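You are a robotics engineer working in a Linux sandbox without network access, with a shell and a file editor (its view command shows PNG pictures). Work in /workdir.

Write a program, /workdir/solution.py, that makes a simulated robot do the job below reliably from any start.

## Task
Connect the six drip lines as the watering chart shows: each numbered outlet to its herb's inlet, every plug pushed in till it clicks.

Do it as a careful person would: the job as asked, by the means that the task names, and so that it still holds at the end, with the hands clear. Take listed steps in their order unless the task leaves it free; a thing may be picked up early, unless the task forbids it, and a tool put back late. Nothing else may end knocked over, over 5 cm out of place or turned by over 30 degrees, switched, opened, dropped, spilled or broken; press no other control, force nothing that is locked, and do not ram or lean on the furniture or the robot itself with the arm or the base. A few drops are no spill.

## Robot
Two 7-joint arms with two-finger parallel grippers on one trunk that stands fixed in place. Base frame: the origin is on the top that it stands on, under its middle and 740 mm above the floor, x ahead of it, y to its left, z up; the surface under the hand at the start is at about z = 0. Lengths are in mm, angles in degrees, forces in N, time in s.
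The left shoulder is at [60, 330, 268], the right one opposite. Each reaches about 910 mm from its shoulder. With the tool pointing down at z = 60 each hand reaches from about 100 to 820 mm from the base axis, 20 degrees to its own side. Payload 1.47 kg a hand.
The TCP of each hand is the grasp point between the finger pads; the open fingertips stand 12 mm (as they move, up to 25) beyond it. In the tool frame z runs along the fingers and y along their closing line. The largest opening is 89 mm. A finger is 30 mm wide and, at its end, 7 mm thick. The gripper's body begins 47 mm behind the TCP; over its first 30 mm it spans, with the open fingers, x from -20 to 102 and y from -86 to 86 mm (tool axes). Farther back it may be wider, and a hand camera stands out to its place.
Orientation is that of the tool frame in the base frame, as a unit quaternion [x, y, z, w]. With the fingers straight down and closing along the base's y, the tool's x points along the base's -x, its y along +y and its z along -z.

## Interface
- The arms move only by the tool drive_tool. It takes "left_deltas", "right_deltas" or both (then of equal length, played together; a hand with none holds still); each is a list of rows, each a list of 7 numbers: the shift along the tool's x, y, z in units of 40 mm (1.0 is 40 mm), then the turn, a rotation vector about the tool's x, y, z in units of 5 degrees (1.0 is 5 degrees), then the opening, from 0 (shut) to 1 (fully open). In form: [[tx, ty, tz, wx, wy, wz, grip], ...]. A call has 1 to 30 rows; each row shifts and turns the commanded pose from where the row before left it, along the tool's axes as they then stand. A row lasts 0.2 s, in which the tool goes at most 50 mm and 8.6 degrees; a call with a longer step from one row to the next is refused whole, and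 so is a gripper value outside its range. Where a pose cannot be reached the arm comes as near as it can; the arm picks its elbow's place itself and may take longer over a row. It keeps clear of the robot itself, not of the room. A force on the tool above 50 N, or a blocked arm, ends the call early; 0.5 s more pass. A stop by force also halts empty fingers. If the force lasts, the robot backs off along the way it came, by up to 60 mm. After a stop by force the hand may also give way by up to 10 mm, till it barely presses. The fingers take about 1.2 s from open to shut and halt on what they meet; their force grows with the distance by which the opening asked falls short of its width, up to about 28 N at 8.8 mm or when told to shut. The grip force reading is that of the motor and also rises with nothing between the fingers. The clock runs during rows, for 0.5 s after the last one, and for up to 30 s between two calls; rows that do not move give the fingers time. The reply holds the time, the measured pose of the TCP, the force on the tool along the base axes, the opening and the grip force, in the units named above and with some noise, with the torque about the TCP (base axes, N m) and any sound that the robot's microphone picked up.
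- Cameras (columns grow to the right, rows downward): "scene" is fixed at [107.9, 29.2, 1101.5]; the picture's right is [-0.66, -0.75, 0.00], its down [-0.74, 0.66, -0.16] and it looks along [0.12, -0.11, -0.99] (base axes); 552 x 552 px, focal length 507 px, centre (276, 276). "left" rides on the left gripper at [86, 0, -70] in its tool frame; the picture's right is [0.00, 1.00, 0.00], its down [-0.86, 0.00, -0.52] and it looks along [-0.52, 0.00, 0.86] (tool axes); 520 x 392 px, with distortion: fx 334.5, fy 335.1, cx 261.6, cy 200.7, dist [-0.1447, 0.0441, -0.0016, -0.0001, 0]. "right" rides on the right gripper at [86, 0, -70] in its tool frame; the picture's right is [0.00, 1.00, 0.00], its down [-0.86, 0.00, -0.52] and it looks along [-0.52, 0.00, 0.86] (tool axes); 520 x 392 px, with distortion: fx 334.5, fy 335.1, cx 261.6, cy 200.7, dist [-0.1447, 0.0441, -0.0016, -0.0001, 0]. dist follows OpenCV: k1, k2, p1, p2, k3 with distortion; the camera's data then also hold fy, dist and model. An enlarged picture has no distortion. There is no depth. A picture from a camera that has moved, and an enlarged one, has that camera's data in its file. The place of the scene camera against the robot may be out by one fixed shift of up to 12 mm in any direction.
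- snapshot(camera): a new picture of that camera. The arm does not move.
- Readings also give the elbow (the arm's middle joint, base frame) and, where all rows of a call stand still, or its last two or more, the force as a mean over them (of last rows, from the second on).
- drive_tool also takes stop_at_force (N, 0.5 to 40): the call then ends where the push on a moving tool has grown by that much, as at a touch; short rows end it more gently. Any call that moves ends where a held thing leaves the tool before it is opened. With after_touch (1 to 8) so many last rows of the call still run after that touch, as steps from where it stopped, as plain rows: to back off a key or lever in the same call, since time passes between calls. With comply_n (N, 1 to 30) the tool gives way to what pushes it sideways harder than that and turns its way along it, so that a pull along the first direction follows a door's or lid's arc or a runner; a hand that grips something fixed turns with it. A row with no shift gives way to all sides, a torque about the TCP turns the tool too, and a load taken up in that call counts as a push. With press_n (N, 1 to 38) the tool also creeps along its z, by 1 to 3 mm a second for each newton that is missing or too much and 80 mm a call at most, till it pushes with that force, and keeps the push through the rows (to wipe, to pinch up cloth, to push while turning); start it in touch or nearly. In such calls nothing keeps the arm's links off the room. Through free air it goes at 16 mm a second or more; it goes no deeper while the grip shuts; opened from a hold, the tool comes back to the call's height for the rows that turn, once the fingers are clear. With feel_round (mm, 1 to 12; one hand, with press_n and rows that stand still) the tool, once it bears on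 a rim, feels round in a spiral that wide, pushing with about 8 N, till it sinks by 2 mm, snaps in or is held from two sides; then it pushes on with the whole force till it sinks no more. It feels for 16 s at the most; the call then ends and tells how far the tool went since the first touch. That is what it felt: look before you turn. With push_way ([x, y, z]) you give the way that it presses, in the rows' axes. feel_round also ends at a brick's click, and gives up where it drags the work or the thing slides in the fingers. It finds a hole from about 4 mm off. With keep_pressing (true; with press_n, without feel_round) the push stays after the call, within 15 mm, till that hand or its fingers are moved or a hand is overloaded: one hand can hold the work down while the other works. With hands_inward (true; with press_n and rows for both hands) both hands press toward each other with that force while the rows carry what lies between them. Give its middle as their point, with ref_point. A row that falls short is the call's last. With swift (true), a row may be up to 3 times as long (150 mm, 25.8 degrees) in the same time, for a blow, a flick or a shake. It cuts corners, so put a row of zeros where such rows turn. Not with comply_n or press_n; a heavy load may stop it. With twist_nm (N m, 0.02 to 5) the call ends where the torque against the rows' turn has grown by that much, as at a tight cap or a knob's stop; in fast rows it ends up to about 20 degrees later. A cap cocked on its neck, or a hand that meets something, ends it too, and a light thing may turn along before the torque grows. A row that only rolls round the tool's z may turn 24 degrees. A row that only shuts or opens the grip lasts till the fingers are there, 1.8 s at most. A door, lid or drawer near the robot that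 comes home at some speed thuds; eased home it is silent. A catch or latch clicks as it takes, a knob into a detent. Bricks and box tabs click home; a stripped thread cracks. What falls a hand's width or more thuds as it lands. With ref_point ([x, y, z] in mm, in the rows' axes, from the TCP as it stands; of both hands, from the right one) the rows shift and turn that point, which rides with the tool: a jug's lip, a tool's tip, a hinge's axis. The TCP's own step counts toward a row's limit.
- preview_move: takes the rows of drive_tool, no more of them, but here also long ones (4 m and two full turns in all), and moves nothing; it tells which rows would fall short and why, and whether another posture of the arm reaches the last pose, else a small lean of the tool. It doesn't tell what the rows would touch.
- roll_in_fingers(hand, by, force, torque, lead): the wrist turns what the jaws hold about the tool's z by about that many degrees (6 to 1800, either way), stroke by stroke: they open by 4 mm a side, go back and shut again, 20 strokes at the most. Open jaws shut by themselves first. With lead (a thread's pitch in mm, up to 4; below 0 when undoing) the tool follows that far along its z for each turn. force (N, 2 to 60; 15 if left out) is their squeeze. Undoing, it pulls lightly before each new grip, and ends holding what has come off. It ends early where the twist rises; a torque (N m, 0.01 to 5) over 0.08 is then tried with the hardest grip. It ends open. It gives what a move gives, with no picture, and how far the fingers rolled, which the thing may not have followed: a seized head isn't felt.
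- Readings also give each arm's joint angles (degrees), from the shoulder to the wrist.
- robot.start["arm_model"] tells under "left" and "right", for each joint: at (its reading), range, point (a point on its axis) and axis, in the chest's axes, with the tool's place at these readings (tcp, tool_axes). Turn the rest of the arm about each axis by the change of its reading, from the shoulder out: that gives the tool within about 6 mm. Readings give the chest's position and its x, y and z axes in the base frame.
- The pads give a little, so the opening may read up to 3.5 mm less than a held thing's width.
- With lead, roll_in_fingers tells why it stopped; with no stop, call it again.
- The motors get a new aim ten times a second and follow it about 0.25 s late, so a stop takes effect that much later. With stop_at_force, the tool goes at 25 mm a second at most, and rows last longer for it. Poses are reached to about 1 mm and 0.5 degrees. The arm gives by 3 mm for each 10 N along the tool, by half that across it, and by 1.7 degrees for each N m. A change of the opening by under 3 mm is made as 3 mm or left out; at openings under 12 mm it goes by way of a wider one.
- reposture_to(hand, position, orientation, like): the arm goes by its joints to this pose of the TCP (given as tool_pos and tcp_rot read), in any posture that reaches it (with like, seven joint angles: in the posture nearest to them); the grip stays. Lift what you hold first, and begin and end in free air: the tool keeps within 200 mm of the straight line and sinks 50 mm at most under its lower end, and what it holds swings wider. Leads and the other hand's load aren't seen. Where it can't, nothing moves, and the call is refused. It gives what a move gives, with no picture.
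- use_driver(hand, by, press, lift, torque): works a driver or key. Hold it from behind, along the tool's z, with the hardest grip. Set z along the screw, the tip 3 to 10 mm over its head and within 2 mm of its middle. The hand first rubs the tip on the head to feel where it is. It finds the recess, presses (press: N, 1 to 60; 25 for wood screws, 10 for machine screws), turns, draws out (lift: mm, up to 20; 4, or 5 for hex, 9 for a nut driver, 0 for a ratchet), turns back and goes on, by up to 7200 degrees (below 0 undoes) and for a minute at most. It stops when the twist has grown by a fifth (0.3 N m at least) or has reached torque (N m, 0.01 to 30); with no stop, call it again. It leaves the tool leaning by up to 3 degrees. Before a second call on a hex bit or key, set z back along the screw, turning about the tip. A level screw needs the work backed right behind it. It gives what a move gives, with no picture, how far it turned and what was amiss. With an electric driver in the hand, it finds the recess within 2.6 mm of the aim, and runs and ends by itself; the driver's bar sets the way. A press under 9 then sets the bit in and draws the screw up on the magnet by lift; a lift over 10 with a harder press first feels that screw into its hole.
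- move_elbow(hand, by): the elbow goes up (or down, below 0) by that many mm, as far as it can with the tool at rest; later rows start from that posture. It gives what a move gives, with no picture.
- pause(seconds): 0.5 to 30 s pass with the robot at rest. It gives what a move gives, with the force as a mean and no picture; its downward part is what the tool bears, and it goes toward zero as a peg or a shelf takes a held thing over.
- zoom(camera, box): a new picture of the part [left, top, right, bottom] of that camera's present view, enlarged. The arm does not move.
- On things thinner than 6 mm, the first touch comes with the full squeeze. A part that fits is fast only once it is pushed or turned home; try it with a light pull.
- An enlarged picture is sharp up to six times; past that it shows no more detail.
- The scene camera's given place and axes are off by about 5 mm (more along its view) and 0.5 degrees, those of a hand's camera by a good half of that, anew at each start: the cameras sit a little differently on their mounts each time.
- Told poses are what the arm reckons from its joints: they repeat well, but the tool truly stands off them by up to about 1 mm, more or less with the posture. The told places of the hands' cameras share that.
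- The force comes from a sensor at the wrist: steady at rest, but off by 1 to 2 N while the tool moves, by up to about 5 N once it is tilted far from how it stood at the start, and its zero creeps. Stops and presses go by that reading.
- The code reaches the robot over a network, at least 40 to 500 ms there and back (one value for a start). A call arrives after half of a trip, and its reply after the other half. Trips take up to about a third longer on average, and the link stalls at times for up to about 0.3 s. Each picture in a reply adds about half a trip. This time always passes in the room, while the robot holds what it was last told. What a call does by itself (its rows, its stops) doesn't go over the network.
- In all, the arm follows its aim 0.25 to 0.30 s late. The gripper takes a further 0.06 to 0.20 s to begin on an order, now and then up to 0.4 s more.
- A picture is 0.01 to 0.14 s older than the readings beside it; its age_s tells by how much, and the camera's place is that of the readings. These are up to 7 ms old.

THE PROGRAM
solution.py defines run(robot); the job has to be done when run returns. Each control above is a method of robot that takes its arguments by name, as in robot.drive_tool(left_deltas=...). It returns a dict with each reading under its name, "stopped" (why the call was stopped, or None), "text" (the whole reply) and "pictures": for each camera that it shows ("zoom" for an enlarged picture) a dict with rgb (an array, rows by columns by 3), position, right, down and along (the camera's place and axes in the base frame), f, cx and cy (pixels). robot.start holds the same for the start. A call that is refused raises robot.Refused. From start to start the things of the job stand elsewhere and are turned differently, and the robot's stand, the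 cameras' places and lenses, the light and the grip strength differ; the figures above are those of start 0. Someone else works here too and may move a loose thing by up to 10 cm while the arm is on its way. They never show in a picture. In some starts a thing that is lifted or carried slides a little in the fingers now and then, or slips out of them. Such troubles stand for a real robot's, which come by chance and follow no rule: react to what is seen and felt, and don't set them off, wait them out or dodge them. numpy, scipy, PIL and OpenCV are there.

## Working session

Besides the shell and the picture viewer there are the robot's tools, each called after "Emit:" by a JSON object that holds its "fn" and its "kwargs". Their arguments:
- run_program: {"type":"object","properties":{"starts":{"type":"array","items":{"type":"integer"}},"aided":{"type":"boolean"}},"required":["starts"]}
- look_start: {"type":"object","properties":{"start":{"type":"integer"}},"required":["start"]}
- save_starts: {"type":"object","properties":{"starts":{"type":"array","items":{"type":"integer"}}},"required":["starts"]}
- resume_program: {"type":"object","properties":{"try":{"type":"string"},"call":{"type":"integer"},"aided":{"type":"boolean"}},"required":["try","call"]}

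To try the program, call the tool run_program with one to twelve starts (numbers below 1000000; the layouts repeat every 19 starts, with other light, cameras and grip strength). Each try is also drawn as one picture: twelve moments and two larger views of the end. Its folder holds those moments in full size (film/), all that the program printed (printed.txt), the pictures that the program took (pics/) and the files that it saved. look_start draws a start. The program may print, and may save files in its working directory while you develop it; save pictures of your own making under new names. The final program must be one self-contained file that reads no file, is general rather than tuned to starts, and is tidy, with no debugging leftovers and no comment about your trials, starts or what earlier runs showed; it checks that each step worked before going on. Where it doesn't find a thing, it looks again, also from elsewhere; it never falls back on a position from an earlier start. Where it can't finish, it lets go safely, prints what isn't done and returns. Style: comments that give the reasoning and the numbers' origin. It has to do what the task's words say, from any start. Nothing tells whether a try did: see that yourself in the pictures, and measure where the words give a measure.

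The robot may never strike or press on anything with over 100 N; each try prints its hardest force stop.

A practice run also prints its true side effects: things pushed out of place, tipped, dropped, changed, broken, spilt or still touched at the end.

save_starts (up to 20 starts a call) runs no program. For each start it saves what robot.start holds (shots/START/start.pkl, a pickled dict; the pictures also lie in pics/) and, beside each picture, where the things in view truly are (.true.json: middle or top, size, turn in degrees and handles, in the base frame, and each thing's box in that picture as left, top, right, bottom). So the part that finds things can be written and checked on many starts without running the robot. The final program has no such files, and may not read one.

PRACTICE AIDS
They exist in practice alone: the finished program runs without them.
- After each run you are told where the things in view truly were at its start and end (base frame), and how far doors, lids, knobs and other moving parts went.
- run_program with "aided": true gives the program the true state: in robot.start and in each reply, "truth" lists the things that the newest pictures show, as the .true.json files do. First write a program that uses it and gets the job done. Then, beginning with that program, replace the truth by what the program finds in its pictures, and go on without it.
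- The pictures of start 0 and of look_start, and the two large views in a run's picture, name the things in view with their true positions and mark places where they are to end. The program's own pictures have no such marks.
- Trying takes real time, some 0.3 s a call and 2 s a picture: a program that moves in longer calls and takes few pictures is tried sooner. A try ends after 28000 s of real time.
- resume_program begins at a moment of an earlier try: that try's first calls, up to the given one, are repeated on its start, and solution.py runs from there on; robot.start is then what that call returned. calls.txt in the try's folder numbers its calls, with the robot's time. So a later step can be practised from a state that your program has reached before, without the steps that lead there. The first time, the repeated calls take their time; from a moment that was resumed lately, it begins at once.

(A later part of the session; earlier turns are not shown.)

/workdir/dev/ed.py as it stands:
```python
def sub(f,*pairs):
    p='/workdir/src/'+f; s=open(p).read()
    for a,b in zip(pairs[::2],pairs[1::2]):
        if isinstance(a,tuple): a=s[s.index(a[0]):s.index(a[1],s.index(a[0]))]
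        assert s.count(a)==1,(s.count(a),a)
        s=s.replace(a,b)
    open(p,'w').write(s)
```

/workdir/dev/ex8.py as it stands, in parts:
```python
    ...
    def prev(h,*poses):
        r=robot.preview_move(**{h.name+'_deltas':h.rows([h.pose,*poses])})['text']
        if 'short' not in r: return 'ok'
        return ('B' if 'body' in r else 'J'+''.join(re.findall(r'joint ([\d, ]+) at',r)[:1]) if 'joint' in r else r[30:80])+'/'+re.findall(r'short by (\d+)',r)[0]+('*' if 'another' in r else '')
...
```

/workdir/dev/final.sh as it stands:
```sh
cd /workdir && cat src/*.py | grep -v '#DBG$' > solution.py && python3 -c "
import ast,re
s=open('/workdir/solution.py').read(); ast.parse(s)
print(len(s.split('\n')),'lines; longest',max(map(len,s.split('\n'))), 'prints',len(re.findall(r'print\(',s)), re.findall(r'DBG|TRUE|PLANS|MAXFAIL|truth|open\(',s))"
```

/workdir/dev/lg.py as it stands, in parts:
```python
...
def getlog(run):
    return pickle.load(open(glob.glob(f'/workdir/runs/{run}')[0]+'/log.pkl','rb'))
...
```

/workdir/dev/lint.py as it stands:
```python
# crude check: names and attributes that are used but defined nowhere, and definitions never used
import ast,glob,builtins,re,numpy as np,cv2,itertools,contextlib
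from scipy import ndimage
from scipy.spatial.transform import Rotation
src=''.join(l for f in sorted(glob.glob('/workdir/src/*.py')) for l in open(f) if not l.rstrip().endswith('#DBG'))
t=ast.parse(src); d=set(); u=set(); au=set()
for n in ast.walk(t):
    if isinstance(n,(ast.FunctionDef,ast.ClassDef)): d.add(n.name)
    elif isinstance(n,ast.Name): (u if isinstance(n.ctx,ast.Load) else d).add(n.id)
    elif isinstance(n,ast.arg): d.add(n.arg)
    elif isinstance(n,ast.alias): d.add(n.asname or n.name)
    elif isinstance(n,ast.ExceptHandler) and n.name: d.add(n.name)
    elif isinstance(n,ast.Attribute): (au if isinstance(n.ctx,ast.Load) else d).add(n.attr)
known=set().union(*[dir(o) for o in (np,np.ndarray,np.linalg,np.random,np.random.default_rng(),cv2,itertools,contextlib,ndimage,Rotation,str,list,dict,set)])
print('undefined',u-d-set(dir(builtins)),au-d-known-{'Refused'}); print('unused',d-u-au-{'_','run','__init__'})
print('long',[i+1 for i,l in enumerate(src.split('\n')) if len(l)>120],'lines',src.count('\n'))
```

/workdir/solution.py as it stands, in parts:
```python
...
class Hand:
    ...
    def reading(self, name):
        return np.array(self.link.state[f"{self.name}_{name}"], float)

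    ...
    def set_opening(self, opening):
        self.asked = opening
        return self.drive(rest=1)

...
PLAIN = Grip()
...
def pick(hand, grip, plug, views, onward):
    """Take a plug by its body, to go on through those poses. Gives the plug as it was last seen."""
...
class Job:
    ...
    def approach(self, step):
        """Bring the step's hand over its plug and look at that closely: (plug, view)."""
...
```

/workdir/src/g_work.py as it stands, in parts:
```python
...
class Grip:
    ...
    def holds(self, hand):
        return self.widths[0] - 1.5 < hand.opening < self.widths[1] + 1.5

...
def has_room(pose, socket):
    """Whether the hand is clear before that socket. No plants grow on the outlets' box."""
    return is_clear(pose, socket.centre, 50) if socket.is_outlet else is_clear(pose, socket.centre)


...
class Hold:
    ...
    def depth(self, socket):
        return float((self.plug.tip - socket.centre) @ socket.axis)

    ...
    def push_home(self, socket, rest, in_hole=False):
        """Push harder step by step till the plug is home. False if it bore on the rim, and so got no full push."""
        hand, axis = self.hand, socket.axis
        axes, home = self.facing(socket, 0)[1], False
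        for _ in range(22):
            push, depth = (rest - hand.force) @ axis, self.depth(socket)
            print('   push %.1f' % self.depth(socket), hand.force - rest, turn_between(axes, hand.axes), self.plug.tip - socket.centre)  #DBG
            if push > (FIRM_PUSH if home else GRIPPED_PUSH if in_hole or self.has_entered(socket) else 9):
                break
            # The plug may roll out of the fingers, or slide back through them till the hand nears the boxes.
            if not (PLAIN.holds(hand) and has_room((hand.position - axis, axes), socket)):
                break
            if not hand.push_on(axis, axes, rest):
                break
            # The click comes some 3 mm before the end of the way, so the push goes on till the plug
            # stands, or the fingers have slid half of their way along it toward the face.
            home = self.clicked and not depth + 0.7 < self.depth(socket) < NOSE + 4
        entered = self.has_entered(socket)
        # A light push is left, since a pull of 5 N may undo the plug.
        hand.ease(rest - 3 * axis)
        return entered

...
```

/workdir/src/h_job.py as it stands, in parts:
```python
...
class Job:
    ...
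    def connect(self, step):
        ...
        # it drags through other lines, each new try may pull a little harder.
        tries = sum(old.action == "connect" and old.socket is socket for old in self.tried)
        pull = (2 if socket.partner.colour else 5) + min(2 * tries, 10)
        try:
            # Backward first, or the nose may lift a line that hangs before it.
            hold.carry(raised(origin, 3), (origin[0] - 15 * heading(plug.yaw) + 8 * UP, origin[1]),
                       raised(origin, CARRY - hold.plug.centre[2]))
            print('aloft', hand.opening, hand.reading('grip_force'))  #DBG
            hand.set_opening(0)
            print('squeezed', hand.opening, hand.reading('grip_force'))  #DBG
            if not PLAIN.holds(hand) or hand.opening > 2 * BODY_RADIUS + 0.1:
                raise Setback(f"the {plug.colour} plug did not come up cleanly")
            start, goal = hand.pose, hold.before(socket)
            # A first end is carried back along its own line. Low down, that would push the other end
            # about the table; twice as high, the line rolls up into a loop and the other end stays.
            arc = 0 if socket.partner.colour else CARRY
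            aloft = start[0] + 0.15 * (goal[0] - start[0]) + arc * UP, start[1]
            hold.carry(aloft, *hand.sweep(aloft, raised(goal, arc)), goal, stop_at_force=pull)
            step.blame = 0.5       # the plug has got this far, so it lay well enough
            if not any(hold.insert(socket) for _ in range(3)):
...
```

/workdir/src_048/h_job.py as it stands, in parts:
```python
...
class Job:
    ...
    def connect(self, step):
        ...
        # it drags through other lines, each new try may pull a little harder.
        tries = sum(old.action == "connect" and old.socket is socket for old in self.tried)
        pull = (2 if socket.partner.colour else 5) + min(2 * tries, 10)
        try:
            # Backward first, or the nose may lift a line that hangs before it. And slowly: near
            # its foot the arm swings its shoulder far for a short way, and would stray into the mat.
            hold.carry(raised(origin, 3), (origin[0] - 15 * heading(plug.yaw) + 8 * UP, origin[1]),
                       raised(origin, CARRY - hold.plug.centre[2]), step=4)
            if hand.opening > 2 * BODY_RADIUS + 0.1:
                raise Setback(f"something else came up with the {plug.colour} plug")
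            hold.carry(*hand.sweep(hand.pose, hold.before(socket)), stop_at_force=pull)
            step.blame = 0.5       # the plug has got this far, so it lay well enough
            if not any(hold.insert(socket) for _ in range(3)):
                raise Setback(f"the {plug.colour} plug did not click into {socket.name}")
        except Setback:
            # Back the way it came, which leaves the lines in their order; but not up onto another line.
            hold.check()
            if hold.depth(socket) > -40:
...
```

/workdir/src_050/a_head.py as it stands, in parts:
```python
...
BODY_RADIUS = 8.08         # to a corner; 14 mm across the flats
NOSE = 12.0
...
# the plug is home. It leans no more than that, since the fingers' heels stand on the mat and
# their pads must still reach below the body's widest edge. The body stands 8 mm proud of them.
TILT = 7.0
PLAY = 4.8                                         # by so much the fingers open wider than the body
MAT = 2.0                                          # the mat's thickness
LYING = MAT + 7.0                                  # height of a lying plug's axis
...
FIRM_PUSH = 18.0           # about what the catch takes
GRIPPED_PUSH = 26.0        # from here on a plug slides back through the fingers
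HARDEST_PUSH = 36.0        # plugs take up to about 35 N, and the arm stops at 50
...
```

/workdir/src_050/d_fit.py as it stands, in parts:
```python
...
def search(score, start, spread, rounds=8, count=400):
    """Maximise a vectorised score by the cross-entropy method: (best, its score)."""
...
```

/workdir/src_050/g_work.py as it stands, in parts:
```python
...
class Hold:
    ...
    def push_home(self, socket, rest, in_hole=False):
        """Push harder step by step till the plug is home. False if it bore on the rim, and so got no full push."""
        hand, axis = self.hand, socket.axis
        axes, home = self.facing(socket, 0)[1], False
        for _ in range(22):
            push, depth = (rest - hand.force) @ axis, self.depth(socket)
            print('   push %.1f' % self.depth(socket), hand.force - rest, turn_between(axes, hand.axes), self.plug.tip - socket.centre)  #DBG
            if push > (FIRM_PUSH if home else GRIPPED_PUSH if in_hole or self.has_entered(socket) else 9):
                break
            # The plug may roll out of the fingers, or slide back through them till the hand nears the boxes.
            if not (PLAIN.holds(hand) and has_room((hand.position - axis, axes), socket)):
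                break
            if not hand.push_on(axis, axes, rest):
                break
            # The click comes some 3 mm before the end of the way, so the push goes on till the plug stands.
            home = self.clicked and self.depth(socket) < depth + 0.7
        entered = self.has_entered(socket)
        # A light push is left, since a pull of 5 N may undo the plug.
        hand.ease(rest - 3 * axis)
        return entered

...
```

```bash
cd /workdir && cat > /tmp/g3.py <<'EOF'
exec(open('/workdir/dev/lg.py').read())
for run in sys.argv[1:]:
    L=getlog(run); prev=[]
    for i,(n,k,r) in enumerate(L):
        h='left' if 'left_deltas' in k else 'right' if 'right_deltas' in k else None
        if h and n=='drive_tool':
            a=k[h+'_deltas'][-1][6]*88.8
            prev.append((a,r['time'],r[h+'_opening'],r[h+'_grip_force']))
            if a==0 and len(prev)>3 and 11<prev[-2][0]<12:
                print(run[-3:],i,h[0],' | '.join('ask %.2f dt %.1f op %.1f g %.1f'%(p[0],p[1]-q[1],p[2],p[3]) for q,p in zip(prev[-5:-1],prev[-4:])), 'HI' if prev[-1][3]>22 else '')
EOF
python3 /tmp/g3.py 050_start131 050_start154 050_start160 050_start168
```

```text
131 44 l ask 20.96 dt 1.1 op 20.9 g 0.2 | ask 11.50 dt 1.4 op 16.1 g 18.4 | ask 11.50 dt 1.9 op 16.1 g 17.5 | ask 0.00 dt 1.1 op 16.1 g 18.2 
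131 85 r ask 20.96 dt 1.1 op 21.6 g 1.4 | ask 11.50 dt 1.6 op 16.1 g 18.3 | ask 11.50 dt 2.0 op 16.1 g 19.0 | ask 0.00 dt 1.0 op 16.1 g 18.1 
131 121 l ask 20.96 dt 1.1 op 20.9 g 0.5 | ask 11.50 dt 1.5 op 16.1 g 17.3 | ask 11.50 dt 1.8 op 16.1 g 17.2 | ask 0.00 dt 1.2 op 16.1 g 17.3 
131 158 r ask 20.96 dt 1.1 op 21.6 g 0.5 | ask 11.50 dt 1.7 op 16.1 g 16.8 | ask 11.50 dt 1.9 op 16.1 g 16.6 | ask 0.00 dt 1.1 op 16.1 g 16.9 
131 238 r ask 20.96 dt 1.0 op 21.1 g 0.3 | ask 11.50 dt 2.0 op 16.1 g 16.0 | ask 11.50 dt 1.9 op 16.1 g 16.7 | ask 0.00 dt 1.7 op 16.1 g 28.4 HI
131 314 l ask 20.96 dt 1.0 op 21.1 g 0.5 | ask 11.50 dt 1.3 op 16.1 g 18.5 | ask 11.50 dt 1.9 op 16.1 g 18.0 | ask 0.00 dt 1.1 op 16.1 g 18.6 
131 351 r ask 20.96 dt 1.1 op 21.6 g 0.5 | ask 11.50 dt 1.5 op 16.1 g 17.9 | ask 11.50 dt 1.8 op 16.1 g 17.8 | ask 0.00 dt 1.1 op 16.1 g 17.9 
131 388 l ask 20.96 dt 1.1 op 21.1 g 0.4 | ask 11.50 dt 1.6 op 14.3 g 14.9 | ask 11.50 dt 1.9 op 14.3 g 14.5 | ask 0.00 dt 1.3 op 14.3 g 27.9 HI
131 430 r ask 20.96 dt 1.1 op 20.5 g 0.1 | ask 11.50 dt 2.0 op 15.6 g 16.2 | ask 11.50 dt 1.9 op 15.6 g 16.0 | ask 0.00 dt 1.0 op 15.6 g 27.6 HI
131 472 l ask 20.96 dt 1.1 op 21.1 g 0.8 | ask 11.50 dt 1.7 op 14.1 g 17.2 | ask 11.50 dt 1.9 op 14.1 g 17.2 | ask 0.00 dt 1.0 op 14.1 g 16.7 
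131 510 r ask 20.96 dt 1.1 op 20.9 g 0.1 | ask 11.50 dt 1.8 op 16.1 g 17.0 | ask 11.50 dt 1.9 op 16.1 g 17.1 | ask 0.00 dt 1.1 op 16.1 g 16.9 
131 550 l ask 20.96 dt 1.0 op 21.1 g 0.7 | ask 11.50 dt 1.5 op 16.1 g 18.7 | ask 11.50 dt 1.9 op 16.1 g 18.6 | ask 0.00 dt 1.1 op 16.1 g 18.2 
154 42 r ask 20.96 dt 1.1 op 21.1 g 0.8 | ask 11.50 dt 1.5 op 16.1 g 17.0 | ask 11.50 dt 1.8 op 16.1 g 18.3 | ask 0.00 dt 1.3 op 16.1 g 18.2 
154 79 l ask 20.96 dt 1.1 op 21.1 g 0.2 | ask 11.50 dt 2.0 op 16.1 g 16.6 | ask 11.50 dt 1.9 op 16.1 g 16.8 | ask 0.00 dt 1.1 op 16.1 g 28.0 HI
154 139 l ask 20.96 dt 1.1 op 20.9 g 1.0 | ask 11.50 dt 1.3 op 16.1 g 17.0 | ask 11.50 dt 1.9 op 16.1 g 17.4 | ask 0.00 dt 1.1 op 16.1 g 17.3 
154 220 r ask 20.96 dt 1.1 op 21.6 g 0.6 | ask 11.50 dt 1.5 op 16.1 g 18.0 | ask 11.50 dt 1.9 op 16.1 g 17.5 | ask 0.00 dt 1.0 op 16.1 g 17.6 
154 263 l ask 20.96 dt 1.1 op 20.9 g 0.0 | ask 11.50 dt 2.0 op 16.1 g 17.7 | ask 11.50 dt 1.9 op 16.1 g 18.0 | ask 0.00 dt 1.1 op 16.1 g 18.3 
154 343 r ask 20.96 dt 1.1 op 21.1 g 0.0 | ask 11.50 dt 2.2 op 16.1 g 16.6 | ask 11.50 dt 1.9 op 16.1 g 15.9 | ask 0.00 dt 1.6 op 16.1 g 28.1 HI
154 384 r ask 20.96 dt 1.0 op 20.9 g 0.0 | ask 11.50 dt 1.5 op 16.1 g 17.7 | ask 11.50 dt 1.9 op 16.1 g 17.4 | ask 0.00 dt 1.1 op 16.1 g 17.5 
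154 420 l ask 20.96 dt 1.1 op 20.9 g 0.1 | ask 11.50 dt 2.1 op 16.1 g 16.0 | ask 11.50 dt 1.8 op 16.1 g 16.0 | ask 0.00 dt 1.7 op 16.1 g 27.9 HI
154 467 l ask 20.96 dt 1.0 op 21.1 g 0.1 | ask 11.50 dt 1.7 op 14.1 g 16.1 | ask 11.50 dt 1.9 op 14.1 g 15.9 | ask 0.00 dt 1.6 op 14.1 g 27.6 HI
154 510 r ask 20.96 dt 1.1 op 21.1 g 0.3 | ask 11.50 dt 1.7 op 16.1 g 18.1 | ask 11.50 dt 1.9 op 16.1 g 18.2 | ask 0.00 dt 1.1 op 16.1 g 18.0 
154 548 r ask 20.96 dt 1.1 op 20.9 g 0.6 | ask 11.50 dt 2.0 op 16.1 g 17.6 | ask 11.50 dt 1.9 op 16.1 g 17.4 | ask 0.00 dt 1.1 op 16.1 g 17.8 
154 603 l ask 20.96 dt 1.1 op 21.1 g 0.1 | ask 11.50 dt 2.2 op 15.6 g 15.3 | ask 11.50 dt 1.9 op 15.6 g 15.0 | ask 0.00 dt 1.3 op 15.6 g 27.8 HI
160 65 l ask 20.96 dt 0.9 op 21.1 g 0.6 | ask 11.50 dt 1.4 op 16.1 g 16.4 | ask 11.50 dt 1.7 op 13.9 g 14.1 | ask 0.00 dt 1.2 op 13.9 g 28.4 HI
160 281 l ask 20.96 dt 0.9 op 21.1 g 0.5 | ask 11.50 dt 1.9 op 16.1 g 15.9 | ask 11.50 dt 1.7 op 16.1 g 16.6 | ask 0.00 dt 1.5 op 16.1 g 28.1 HI
160 319 l ask 20.96 dt 0.9 op 20.8 g 0.1 | ask 11.50 dt 2.3 op 16.1 g 16.7 | ask 11.50 dt 1.8 op 16.1 g 16.6 | ask 0.00 dt 1.4 op 16.1 g 28.1 HI
160 348 r ask 20.96 dt 0.9 op 21.1 g 0.1 | ask 11.50 dt 1.4 op 16.1 g 18.1 | ask 11.50 dt 1.7 op 16.1 g 18.0 | ask 0.00 dt 1.0 op 16.1 g 18.1 
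160 423 r ask 20.96 dt 1.0 op 20.8 g 0.1 | ask 11.50 dt 1.5 op 15.5 g 17.4 | ask 11.50 dt 1.8 op 15.5 g 18.1 | ask 0.00 dt 0.9 op 15.5 g 17.3 
160 484 l ask 20.96 dt 1.0 op 20.5 g 0.0 | ask 11.50 dt 1.9 op 16.1 g 15.9 | ask 11.50 dt 1.7 op 16.1 g 16.1 | ask 0.00 dt 1.4 op 16.1 g 27.9 HI
160 528 r ask 20.96 dt 0.9 op 20.8 g 0.1 | ask 11.50 dt 1.4 op 16.1 g 18.1 | ask 11.50 dt 1.7 op 16.1 g 17.8 | ask 0.00 dt 1.0 op 16.1 g 18.1 
160 612 l ask 20.96 dt 0.9 op 21.7 g 0.3 | ask 11.50 dt 1.4 op 16.1 g 17.9 | ask 11.50 dt 1.7 op 16.1 g 18.2 | ask 0.00 dt 1.0 op 16.1 g 17.8 
160 651 r ask 20.96 dt 1.0 op 21.7 g 0.6 | ask 11.50 dt 1.1 op 13.9 g 16.4 | ask 11.50 dt 1.8 op 13.9 g 15.8 | ask 0.00 dt 1.4 op 13.9 g 27.6 HI
160 694 l ask 20.96 dt 1.0 op 21.1 g 0.3 | ask 11.50 dt 1.9 op 15.5 g 16.8 | ask 11.50 dt 1.7 op 15.5 g 16.4 | ask 0.00 dt 1.4 op 15.5 g 28.1 HI
160 738 r ask 20.96 dt 0.9 op 20.5 g 0.0 | ask 11.50 dt 1.9 op 15.5 g 17.5 | ask 11.50 dt 1.7 op 15.5 g 17.5 | ask 0.00 dt 1.0 op 15.5 g 16.9 
160 780 l ask 20.96 dt 1.0 op 21.1 g 0.1 | ask 11.50 dt 1.4 op 16.1 g 17.7 | ask 11.50 dt 1.7 op 16.1 g 17.3 | ask 0.00 dt 1.1 op 16.1 g 17.8 
160 818 l ask 20.96 dt 1.0 op 21.1 g 0.8 | ask 11.50 dt 1.6 op 13.6 g 17.8 | ask 11.50 dt 1.7 op 13.6 g 17.7 | ask 0.00 dt 0.9 op 13.6 g 18.0 
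160 872 r ask 20.96 dt 1.0 op 20.8 g 0.3 | ask 11.50 dt 1.6 op 13.9 g 17.2 | ask 11.50 dt 1.7 op 13.9 g 17.3 | ask 0.00 dt 1.0 op 13.9 g 17.8 
168 53 l ask 20.96 dt 0.9 op 20.8 g 0.4 | ask 11.50 dt 1.3 op 16.1 g 17.9 | ask 11.50 dt 1.6 op 16.1 g 17.1 | ask 0.00 dt 0.9 op 16.1 g 17.4 
168 108 r ask 20.96 dt 0.9 op 21.1 g 1.1 | ask 11.50 dt 1.3 op 16.1 g 17.1 | ask 11.50 dt 1.6 op 16.1 g 17.2 | ask 0.00 dt 0.9 op 16.1 g 17.0 
168 144 r ask 20.96 dt 0.9 op 21.1 g 0.0 | ask 11.50 dt 1.3 op 16.1 g 17.6 | ask 11.50 dt 1.7 op 16.1 g 17.9 | ask 0.00 dt 0.8 op 16.1 g 18.1 
168 214 l ask 20.96 dt 0.9 op 21.7 g 0.2 | ask 11.50 dt 1.5 op 16.1 g 17.1 | ask 11.50 dt 1.6 op 16.1 g 16.4 | ask 0.00 dt 1.6 op 16.1 g 28.4 HI
168 286 l ask 20.96 dt 0.9 op 20.8 g 0.2 | ask 11.50 dt 1.8 op 16.1 g 17.6 | ask 11.50 dt 1.7 op 16.1 g 17.7 | ask 0.00 dt 0.9 op 16.1 g 18.0 
168 331 r ask 20.96 dt 0.9 op 21.7 g 0.2 | ask 11.50 dt 1.7 op 16.1 g 17.9 | ask 11.50 dt 1.6 op 16.1 g 17.7 | ask 0.00 dt 0.9 op 16.1 g 17.7 
168 373 l ask 20.96 dt 0.9 op 20.8 g 0.0 | ask 11.50 dt 1.7 op 16.1 g 18.6 | ask 11.50 dt 1.7 op 16.1 g 18.5 | ask 0.00 dt 0.9 op 16.1 g 18.5 
168 433 r ask 20.96 dt 0.9 op 20.5 g 0.1 | ask 11.50 dt 1.8 op 15.2 g 16.0 | ask 11.50 dt 1.6 op 15.2 g 16.2 | ask 0.00 dt 0.9 op 14.9 g 27.5 HI
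168 490 r ask 20.96 dt 0.9 op 20.8 g 0.1 | ask 11.50 dt 1.6 op 15.5 g 16.9 | ask 11.50 dt 1.7 op 15.5 g 16.1 | ask 0.00 dt 1.3 op 15.5 g 27.3 HI
168 531 l ask 20.96 dt 0.9 op 20.8 g 0.0 | ask 11.50 dt 1.8 op 16.1 g 18.6 | ask 11.50 dt 1.7 op 16.1 g 17.4 | ask 0.00 dt 0.9 op 16.1 g 17.9 
168 569 l ask 20.96 dt 0.9 op 20.5 g 0.1 | ask 11.50 dt 1.5 op 16.1 g 17.5 | ask 11.50 dt 1.6 op 16.1 g 17.9 | ask 0.00 dt 0.9 op 16.1 g 18.3 
168 607 r ask 20.96 dt 0.9 op 21.1 g 0.9 | ask 11.50 dt 1.2 op 16.1 g 18.1 | ask 11.50 dt 1.7 op 16.1 g 18.7 | ask 0.00 dt 0.9 op 16.1 g 17.9 
```

```bash
cd /workdir && cat dev/build.sh && sh dev/build.sh && cat >> solution.py <<'EOF'

class Done(BaseException): pass
def connect(self, step):
    hand, socket = step.hand, step.socket
    plug, view = self.approach(step)
    pick(hand, PLAIN, plug, [view], [])
    for seq in [(11.5,0),(12.5,0),(11.5,7),(12.5,7),(11.5,0,0),(11.5,6,0),(8.5,0),(7,),(11.5,15,0)]:
        for rep in range(3):
            hand.set_opening(21)
            out=[]
            for a in seq:
                t=self.link.state['time']
                hand.set_opening(a); out.append('%.1f: op %.1f g %.1f dt %.1f'%(a,hand.opening,hand.reading('grip_force'),self.link.state['time']-t))
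            print('GRIP',' | '.join(out))
    print(self.link.state['text'])
    raise Done()
Job.connect=connect
_run2=run
def run(robot):
    try: _run2(robot)
    except Done: pass
EOF
tail -60 solution.py | head -40
```

```text
cd /workdir && cat src/*.py dev/rec.py > solution.py && python3 dev/lint.py
undefined set() set()
unused set()
long [] lines 1742
    else:
        print("All six lines are connected as the chart shows.")


# ---- development recorder
import pickle as _pk, traceback as _tb
_run = run
class _Rec:
    def __init__(s, r):
        s.r = r; s.start = r.start; s.Refused = r.Refused; s.log = [('start', {}, s._pack(r.start))]
    def _pack(s, rep):
        rep = dict(rep)
        rep['pictures'] = {k: dict(v, rgb=cv2.imencode('.png', np.asarray(v['rgb'], np.uint8))[1]) for k, v in rep.get('pictures', {}).items()}
        return rep
    def __getattr__(s, name):
        def f(**k):
            try: rep = getattr(s.r, name)(**k)
            except s.r.Refused as e:
                s.log.append((name, k, {'refused': str(e)})); raise
            s.log.append((name, k, s._pack(rep))); s.last = rep
            return rep
        return f
def run(robot):
    r = _Rec(robot)
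    import builtins
    globals()['print'] = lambda *a: builtins.print(f'[{len(r.log)-1}]', *a)
    np.set_printoptions(precision=1, suppress=True, linewidth=200)
    try: _run(r)
    except Exception: _tb.print_exc(); print(_tb.format_exc())
    finally:
        _pk.dump(r.log, open('log.pkl', 'wb'))
        _pk.dump(PLANS, open('plans.pkl', 'wb'))
        builtins.print(' ' * 2600)
PLANS = []
MAXFAIL = 16
def TRUE(hand, p):
    t = [t for t in hand.link.robot.last.get('truth', []) if t['name'] == p.colour + ' plug']
    t = min(t, key=lambda t: np.linalg.norm(t['centre'] - p.centre), default=None)
    return 'true %s tilt %s' % (t['centre'] - p.centre - p.axis, t.get('tilt')) if t and np.linalg.norm(t['centre'] - p.centre) < 60 else ''
```

Emit:
{"fn": "run_program", "kwargs": {"starts": [131,154], "aided": true}}

```text
start 131: the program ran to its end; ended at 217 s after 129 calls; force stops 0; side effects: white drip line a is still touched; picture: runs/051_start131/film.png
truly, at the start (base frame, mm): red drip line middle [203.0, -53.0, 5.0]; red plug middle [203.0, 254.0, 9.0], turned -105.0 degrees; red plug middle [204.0, -360.0, 9.0], turned -45.0 degrees; blue drip line middle [239.0, -23.0, 5.0]; blue plug middle [238.0, 284.0, 9.0], turned -136.0 degrees; blue plug middle [239.0, -330.0, 9.0], turned -100.0 degrees; yellow drip line middle [268.0, -108.0, 5.0]; yellow plug middle [269.0, 199.0, 9.0], turned -44.0 degrees; yellow plug middle [268.0, -415.0, 9.0], turned -112.0 degrees; green drip line middle [323.0, -28.0, 5.0]; green plug middle [330.0, 279.0, 9.0], turned -74.0 degrees; green plug middle [315.0, -335.0, 9.0], turned -75.0 degrees; orange drip line middle [351.0, -111.0, 5.0]; orange plug middle [340.0, 196.0, 9.0],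 turned -40.0 degrees; orange plug middle [364.0, -418.0, 9.0], turned -157.0 degrees; white drip line middle [370.0, -25.0, 5.0]
truly, at the end (base frame, mm): red drip line middle [203.0, -53.0, 5.0]; red plug middle [203.0, 254.0, 9.0], turned -105.0 degrees; red plug middle [204.0, -360.0, 9.0], turned -45.0 degrees; blue drip line middle [239.0, -23.0, 5.0]; blue plug middle [238.0, 284.0, 9.0], turned -136.0 degrees; blue plug middle [239.0, -330.0, 9.0], turned -100.0 degrees; yellow drip line middle [268.0, -108.0, 5.0]; yellow plug middle [269.0, 199.0, 9.0], turned -44.0 degrees; yellow plug middle [268.0, -415.0, 9.0], turned -112.0 degrees; green drip line middle [323.0, -28.0, 5.0]; green plug middle [330.0, 279.0, 9.0], turned -74.0 degrees; green plug middle [315.0, -335.0, 9.0], turned -75.0 degrees; orange drip line middle [351.0, -111.0, 5.0]; orange plug middle [340.0, 196.0, 9.0], turned -40.0 degrees; orange plug middle [364.0, -418.0, 9.0], turned -157.0 degrees; white drip line middle [370.0, -25.0, 5.0]

start 154: the program ran to its end; ended at 208 s after 127 calls; force stops 0; side effects: orange drip line b is still touched; picture: runs/051_start154/film.png
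truly, at the start (base frame, mm): red drip line middle [205.0, -13.0, 5.0]; red plug middle [207.0, 294.0, 9.0], turned -98.0 degrees; red plug middle [203.0, -320.0, 9.0], turned -46.0 degrees; blue drip line middle [221.0, 69.0, 5.0]; blue plug middle [221.0, 376.0, 9.0], turned -133.0 degrees; blue plug middle [221.0, -238.0, 9.0], turned -97.0 degrees; yellow drip line middle [264.0, 0.0, 5.0]; yellow plug middle [265.0, 307.0, 9.0], turned -41.0 degrees; yellow plug middle [264.0, -307.0, 9.0], turned -113.0 degrees; green drip line middle [299.0, 55.0, 5.0]; green plug middle [297.0, 362.0, 9.0], turned -73.0 degrees; green plug middle [301.0, -252.0, 9.0], turned 89.0 degrees; orange drip line middle [346.0, -7.0, 6.0]; orange plug middle [334.0, 299.0, 9.0], turned -22.0 degrees; orange plug middle [369.0, -313.0, 9.0], turned -143.0 degrees; white drip line middle [344.0, 91.0, 6.0]
truly, at the end (base frame, mm): red drip line middle [205.0, -13.0, 5.0]; red plug middle [207.0, 294.0, 9.0], turned -98.0 degrees; red plug middle [203.0, -320.0, 9.0], turned -46.0 degrees; blue drip line middle [221.0, 69.0, 5.0]; blue plug middle [221.0, 376.0, 9.0], turned -133.0 degrees; blue plug middle [221.0, -238.0, 9.0], turned -97.0 degrees; yellow drip line middle [264.0, 0.0, 5.0]; yellow plug middle [265.0, 307.0, 9.0], turned -41.0 degrees; yellow plug middle [264.0, -307.0, 9.0], turned -113.0 degrees; green drip line middle [299.0, 55.0, 5.0]; green plug middle [297.0, 362.0, 9.0], turned -73.0 degrees; green plug middle [301.0, -252.0, 9.0], turned 89.0 degrees; orange drip line middle [346.0, -7.0, 6.0]; orange plug middle [335.0, 299.0, 9.0], turned -19.0 degrees; orange plug middle [371.0, -312.0, 9.0], turned 175.0 degrees; white drip line middle [344.0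, 91.0, 6.0]
```

```bash
cd /workdir; grep -h GRIP runs/051_start*/printed.txt; sh dev/final.sh
```

```text
[45] GRIP 11.5: op 16.1 g 16.3 dt 2.0 | 0.0: op 16.1 g 27.8 dt 1.6
[48] GRIP 11.5: op 16.1 g 16.6 dt 2.0 | 0.0: op 16.1 g 27.4 dt 1.0
[51] GRIP 11.5: op 16.1 g 17.4 dt 1.7 | 0.0: op 16.1 g 16.8 dt 1.1
[54] GRIP 12.5: op 16.1 g 17.6 dt 1.3 | 0.0: op 16.1 g 18.2 dt 1.0
[57] GRIP 12.5: op 16.1 g 17.9 dt 1.4 | 0.0: op 16.1 g 17.5 dt 1.1
[60] GRIP 12.5: op 16.1 g 18.4 dt 1.7 | 0.0: op 16.1 g 18.5 dt 1.1
[63] GRIP 11.5: op 16.1 g 16.3 dt 2.1 | 7.0: op 16.1 g 27.7 dt 1.5
[66] GRIP 11.5: op 16.1 g 16.7 dt 1.7 | 7.0: op 16.1 g 27.3 dt 1.6
[69] GRIP 11.5: op 16.1 g 17.7 dt 1.7 | 7.0: op 16.1 g 27.7 dt 1.6
[72] GRIP 12.5: op 16.1 g 18.0 dt 1.4 | 7.0: op 16.1 g 18.2 dt 1.1
[75] GRIP 12.5: op 16.1 g 18.0 dt 1.7 | 7.0: op 16.1 g 18.1 dt 1.1
[78] GRIP 12.5: op 16.1 g 18.3 dt 1.5 | 7.0: op 16.1 g 18.5 dt 1.1
[82] GRIP 11.5: op 16.1 g 17.1 dt 2.0 | 0.0: op 16.1 g 28.0 dt 1.6 | 0.0: op 16.1 g 28.1 dt 1.1
[86] GRIP 11.5: op 16.1 g 16.7 dt 2.0 | 0.0: op 16.1 g 28.1 dt 1.6 | 0.0: op 16.1 g 27.9 dt 1.1
[90] GRIP 11.5: op 16.1 g 17.2 dt 1.5 | 0.0: op 16.1 g 16.9 dt 1.1 | 0.0: op 16.1 g 17.1 dt 1.1
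[94] GRIP 11.5: op 16.1 g 16.7 dt 1.7 | 6.0: op 16.1 g 17.5 dt 1.0 | 0.0: op 16.1 g 17.4 dt 1.1
[98] GRIP 11.5: op 16.1 g 16.6 dt 2.2 | 6.0: op 16.1 g 27.7 dt 1.6 | 0.0: op 16.1 g 28.2 dt 1.1
[102] GRIP 11.5: op 16.1 g 16.8 dt 1.7 | 6.0: op 16.1 g 16.7 dt 1.1 | 0.0: op 16.1 g 17.0 dt 1.1
[105] GRIP 8.5: op 16.1 g 16.8 dt 2.0 | 0.0: op 16.1 g 27.9 dt 1.6
[108] GRIP 8.5: op 16.1 g 16.3 dt 2.1 | 0.0: op 16.1 g 27.8 dt 1.6
[111] GRIP 8.5: op 16.1 g 16.7 dt 2.0 | 0.0: op 16.1 g 28.1 dt 1.6
[113] GRIP 7.0: op 16.1 g 21.1 dt 1.5
[115] GRIP 7.0: op 16.1 g 18.9 dt 2.0
[117] GRIP 7.0: op 16.1 g 20.0 dt 2.0
[121] GRIP 11.5: op 16.1 g 16.7 dt 1.5 | 15.0: op 16.1 g 2.2 dt 1.7 | 0.0: op 16.1 g 26.3 dt 1.4
[125] GRIP 11.5: op 16.1 g 16.4 dt 2.0 | 15.0: op 16.1 g 2.0 dt 1.8 | 0.0: op 16.1 g 26.7 dt 1.5
[129] GRIP 11.5: op 16.1 g 16.6 dt 2.2 | 15.0: op 16.1 g 2.2 dt 1.7 | 0.0: op 16.1 g 25.7 dt 2.0
[43] GRIP 11.5: op 16.1 g 18.2 dt 1.5 | 0.0: op 16.1 g 19.2 dt 1.1
[46] GRIP 11.5: op 16.1 g 19.0 dt 1.5 | 0.0: op 16.1 g 19.1 dt 1.1
[49] GRIP 11.5: op 16.1 g 16.2 dt 2.0 | 0.0: op 16.1 g 28.4 dt 1.6
[52] GRIP 12.5: op 16.1 g 17.7 dt 1.5 | 0.0: op 16.1 g 17.9 dt 1.1
[55] GRIP 12.5: op 16.1 g 18.4 dt 1.7 | 0.0: op 16.1 g 18.0 dt 1.1
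[58] GRIP 12.5: op 16.1 g 17.6 dt 1.9 | 0.0: op 16.1 g 17.2 dt 1.1
[61] GRIP 11.5: op 16.1 g 18.7 dt 1.5 | 7.0: op 16.1 g 18.2 dt 1.1
[64] GRIP 11.5: op 16.1 g 17.3 dt 1.5 | 7.0: op 16.1 g 17.8 dt 1.1
[67] GRIP 11.5: op 16.1 g 18.8 dt 1.5 | 7.0: op 16.1 g 18.3 dt 1.2
[70] GRIP 12.5: op 16.1 g 17.8 dt 2.1 | 7.0: op 16.1 g 18.0 dt 1.1
[73] GRIP 12.5: op 16.1 g 18.3 dt 1.3 | 7.0: op 16.1 g 18.0 dt 1.1
[76] GRIP 12.5: op 16.1 g 18.6 dt 1.7 | 7.0: op 16.1 g 17.6 dt 1.1
[80] GRIP 11.5: op 16.1 g 17.9 dt 1.5 | 0.0: op 16.1 g 17.3 dt 1.1 | 0.0: op 16.1 g 17.2 dt 1.0
[84] GRIP 11.5: op 16.1 g 18.1 dt 1.5 | 0.0: op 16.1 g 18.4 dt 1.1 | 0.0: op 16.1 g 18.2 dt 1.1
[88] GRIP 11.5: op 16.1 g 18.7 dt 1.4 | 0.0: op 16.1 g 18.4 dt 1.1 | 0.0: op 16.1 g 18.3 dt 1.1
[92] GRIP 11.5: op 16.1 g 18.7 dt 1.5 | 6.0: op 16.1 g 19.0 dt 1.1 | 0.0: op 16.1 g 18.2 dt 1.1
[96] GRIP 11.5: op 16.1 g 17.6 dt 1.7 | 6.0: op 16.1 g 17.3 dt 1.1 | 0.0: op 16.1 g 18.0 dt 1.1
[100] GRIP 11.5: op 16.1 g 19.2 dt 1.5 | 6.0: op 16.1 g 18.4 dt 1.1 | 0.0: op 16.1 g 18.4 dt 1.0
[103] GRIP 8.5: op 16.1 g 19.6 dt 1.5 | 0.0: op 16.1 g 19.2 dt 1.1
[106] GRIP 8.5: op 16.1 g 19.7 dt 1.7 | 0.0: op 16.1 g 20.0 dt 1.1
[109] GRIP 8.5: op 16.1 g 28.1 dt 2.0 | 0.0: op 16.1 g 27.6 dt 1.1
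[111] GRIP 7.0: op 16.1 g 20.6 dt 1.5
[113] GRIP 7.0: op 16.1 g 20.0 dt 1.9
[115] GRIP 7.0: op 16.1 g 20.0 dt 1.5
[119] GRIP 11.5: op 16.1 g 18.8 dt 1.7 | 15.0: op 16.1 g 2.0 dt 1.6 | 0.0: op 16.1 g 26.4 dt 1.5
[123] GRIP 11.5: op 16.1 g 18.8 dt 1.5 | 15.0: op 16.1 g 11.6 dt 1.7 | 0.0: op 16.1 g 28.1 dt 1.3
[127] GRIP 11.5: op 16.1 g 17.3 dt 1.6 | 15.0: op 16.1 g 1.6 dt 1.6 | 0.0: op 16.1 g 26.1 dt 1.5
1743 lines; longest 119 prints 6 []
```

```bash
cd /workdir && for r in 043 044 050; do echo -n "$r: "; for p in "STEP.*connect" "touched" "lodged" "felt" "sits badly" "slipped" "did not click" "did not stay" "come up cleanly" "clicked False" "heard.*pop" "heard.*thud"; do echo -n "$p=$(cat runs/${r}_start*/printed.txt | grep -c "$p"); "; done; echo; done; for r in 044 050; do for d in runs/${r}_start*; do echo -n "${d##*start}:$(grep -c touched $d/printed.txt) "; done; echo; done; cat > /tmp/g4.py <<'EOF'
import re,glob,sys
for r in sys.argv[1:]:
  for f in sorted(glob.glob(f'/workdir/runs/{r}_start*/printed.txt')):
    out=[];m=0;cl=False
    for l in open(f):
        if 'entered' in l: m=0;cl=False
        if 'heard snap' in l and not cl: cl=True; out.append('%d'%m)
        k=re.search(r'(?:push [\d.-]+|press \[.*?\] [\d.]+) \[\s*([-\d.]+)',l)
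        if k: m=max(m,-float(k.group(1)))
    print(f.split('/')[3],' '.join(out))
EOF
python3 /tmp/g4.py 043 044 050
```

```text
043: STEP.*connect=163; touched=10; lodged=10; felt=6; sits badly=1; slipped=1; did not click=0; did not stay=0; come up cleanly=0; clicked False=10; heard.*pop=0; heard.*thud=4; 
044: STEP.*connect=159; touched=7; lodged=9; felt=9; sits badly=3; slipped=1; did not click=1; did not stay=1; come up cleanly=0; clicked False=10; heard.*pop=0; heard.*thud=1; 
050: STEP.*connect=152; touched=11; lodged=9; felt=5; sits badly=2; slipped=0; did not click=0; did not stay=0; come up cleanly=0; clicked False=10; heard.*pop=0; heard.*thud=0; 
120:0 129:0 131:1 138:0 141:0 151:0 152:0 153:3 154:1 157:2 164:0 168:0 
131:0 138:0 141:2 151:1 152:0 153:2 154:0 157:0 159:2 160:3 164:1 168:0 
043_start151 13 9 16 22 13 10 14 15 12 21 15 16
043_start152 9 16 8 9 18 11 8 11 14 35 17 39
043_start153 21 8 9 12 16 14 15 22 16 16 11 17
043_start154 9 18 19 14 17 15 16 27 10 9 12 27
043_start155 15 18 17 18 14 19 16 15 16 12 11 9
043_start156 19 12 18 12 8 27 8 9 27 10 9 18
043_start157 21 15 19 11 21 16 27 9 13 16 27 9
043_start159 9 12 14 11 20 11 20 14 16 10 14 17
043_start160 13 19 16 20 10 12 14 20 9 26 9 11
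043_start164 19 9 14 20 13 21 13 27 14 9 10 16
043_start167 16 11 19 13 9 9 18 16 13 9 33 13
043_start168 15 11 18 14 16 10 12 9 14 9 17
044_start120 20 15 13 11 18 10 21 15 7 12 18 19
044_start129 22 14 13 11 13 9 12 19 11 22 19 10
044_start131 9 16 18 20 10 22 17 15 16 12 35 11
044_start138 9 16 9 13 10 20 8 12 11 22 14 12
044_start141 23 13 13 8 9 16 13 12 10 20 13 19
044_start151 12 20 19 15 15 15 20 16 10 16 11 9
044_start152 8 18 9 10 15 9 19 17 9 14 11 9
044_start153 22 9 18 11 15 18 17 9 16 14 36 40
044_start154 9 17 13 18 11 8 15 9 9 13 39 18
044_start157 21 13 16 13 15 9 19 26 22 8 16
044_start164 20 9 15 14 10 19 20 14 11 12 12 13
044_start168 17 18 15 14 17 9 16 10 9 13 9 12
050_start131 9 20 19 17 18 12 19 18 21 9 21 13
050_start138 16 15 12 13 10 18 9 12 13 22 11 21
050_start141 16 12 12 8 17 13 9 12 21 19 13 26
050_start151 14 17 30 11 12 15 15 18 15 19 9 13
050_start152 9 15 9 9 17 10 20 15 10 15 11 19
050_start153 23 9 8 21 10 16 15 12 17 15 32 36
050_start154 9 8 12 15 15 12 10 19 9 9 18 21
050_start157 24 16 22 12 16 20 9 19 9 21 9 16
050_start159 9 11 30 11 13 16 12 15 9 16 16 36
050_start160 14 21 21 17 10 10 9 13 18 8 11 36
050_start164 27 9 14 13 9 19 15 19 11 12 13 13
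050_start168 19 10 14 14 14 18 10 9 9 17 23 9
```

```bash
cd /workdir && grep -n -B4 -A2 "come up cleanly" src_048/h_job.py; cat > /tmp/e.py <<'EOF'
exec(open('/workdir/dev/ed.py').read())
sub('g_work.py', '''            # The click comes some 3 mm before the end of the way, so the push goes on till the plug
            # stands, or the fingers have slid half of their way along it toward the face.
            home = self.clicked and not depth + 0.7 < self.depth(socket) < NOSE + 4
''', '''            # The click comes some 3 mm before the end of the way, so the push goes on till the plug stands.
            home = self.clicked and self.depth(socket) < depth + 0.7
''',
'''            if not (PLAIN.holds(hand) and has_room((hand.position - axis, axes), socket)):
''','''            if not (PLAIN.holds(hand) and depth < NOSE + PROUD - 1 and has_room((hand.position - axis, axes), socket)):
''')
sub('a_head.py', '''# their pads must still reach below the body's widest edge. The body stands 8 mm proud of them.
TILT = 7.0
''','''# their pads must still reach below the body's widest edge.
TILT = 7.0
PROUD = 8.0                                        # by so much the body stands out before the fingertips
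''',
'''GRIPPED_PUSH = 26.0        # from here on a plug slides back through the fingers''',
'''GRIPPED_PUSH = 26.0        # by now a plug slides back through the fingers, even in a strong grip''')
sub('h_job.py', '''            hand.set_opening(0)
            print('squeezed', hand.opening, hand.reading('grip_force'))  #DBG
            if not PLAIN.holds(hand) or hand.opening > 2 * BODY_RADIUS + 0.1:
''','''            if hand.opening > 2 * BODY_RADIUS + 0.1:
''')
EOF
python3 /tmp/e.py; sh dev/build.sh; sh dev/final.sh; cp solution.py solution_052.py; cp -r src src_052
```

```text
undefined set() set()
unused set()
long [] lines 1741
1742 lines; longest 119 prints 6 []
```

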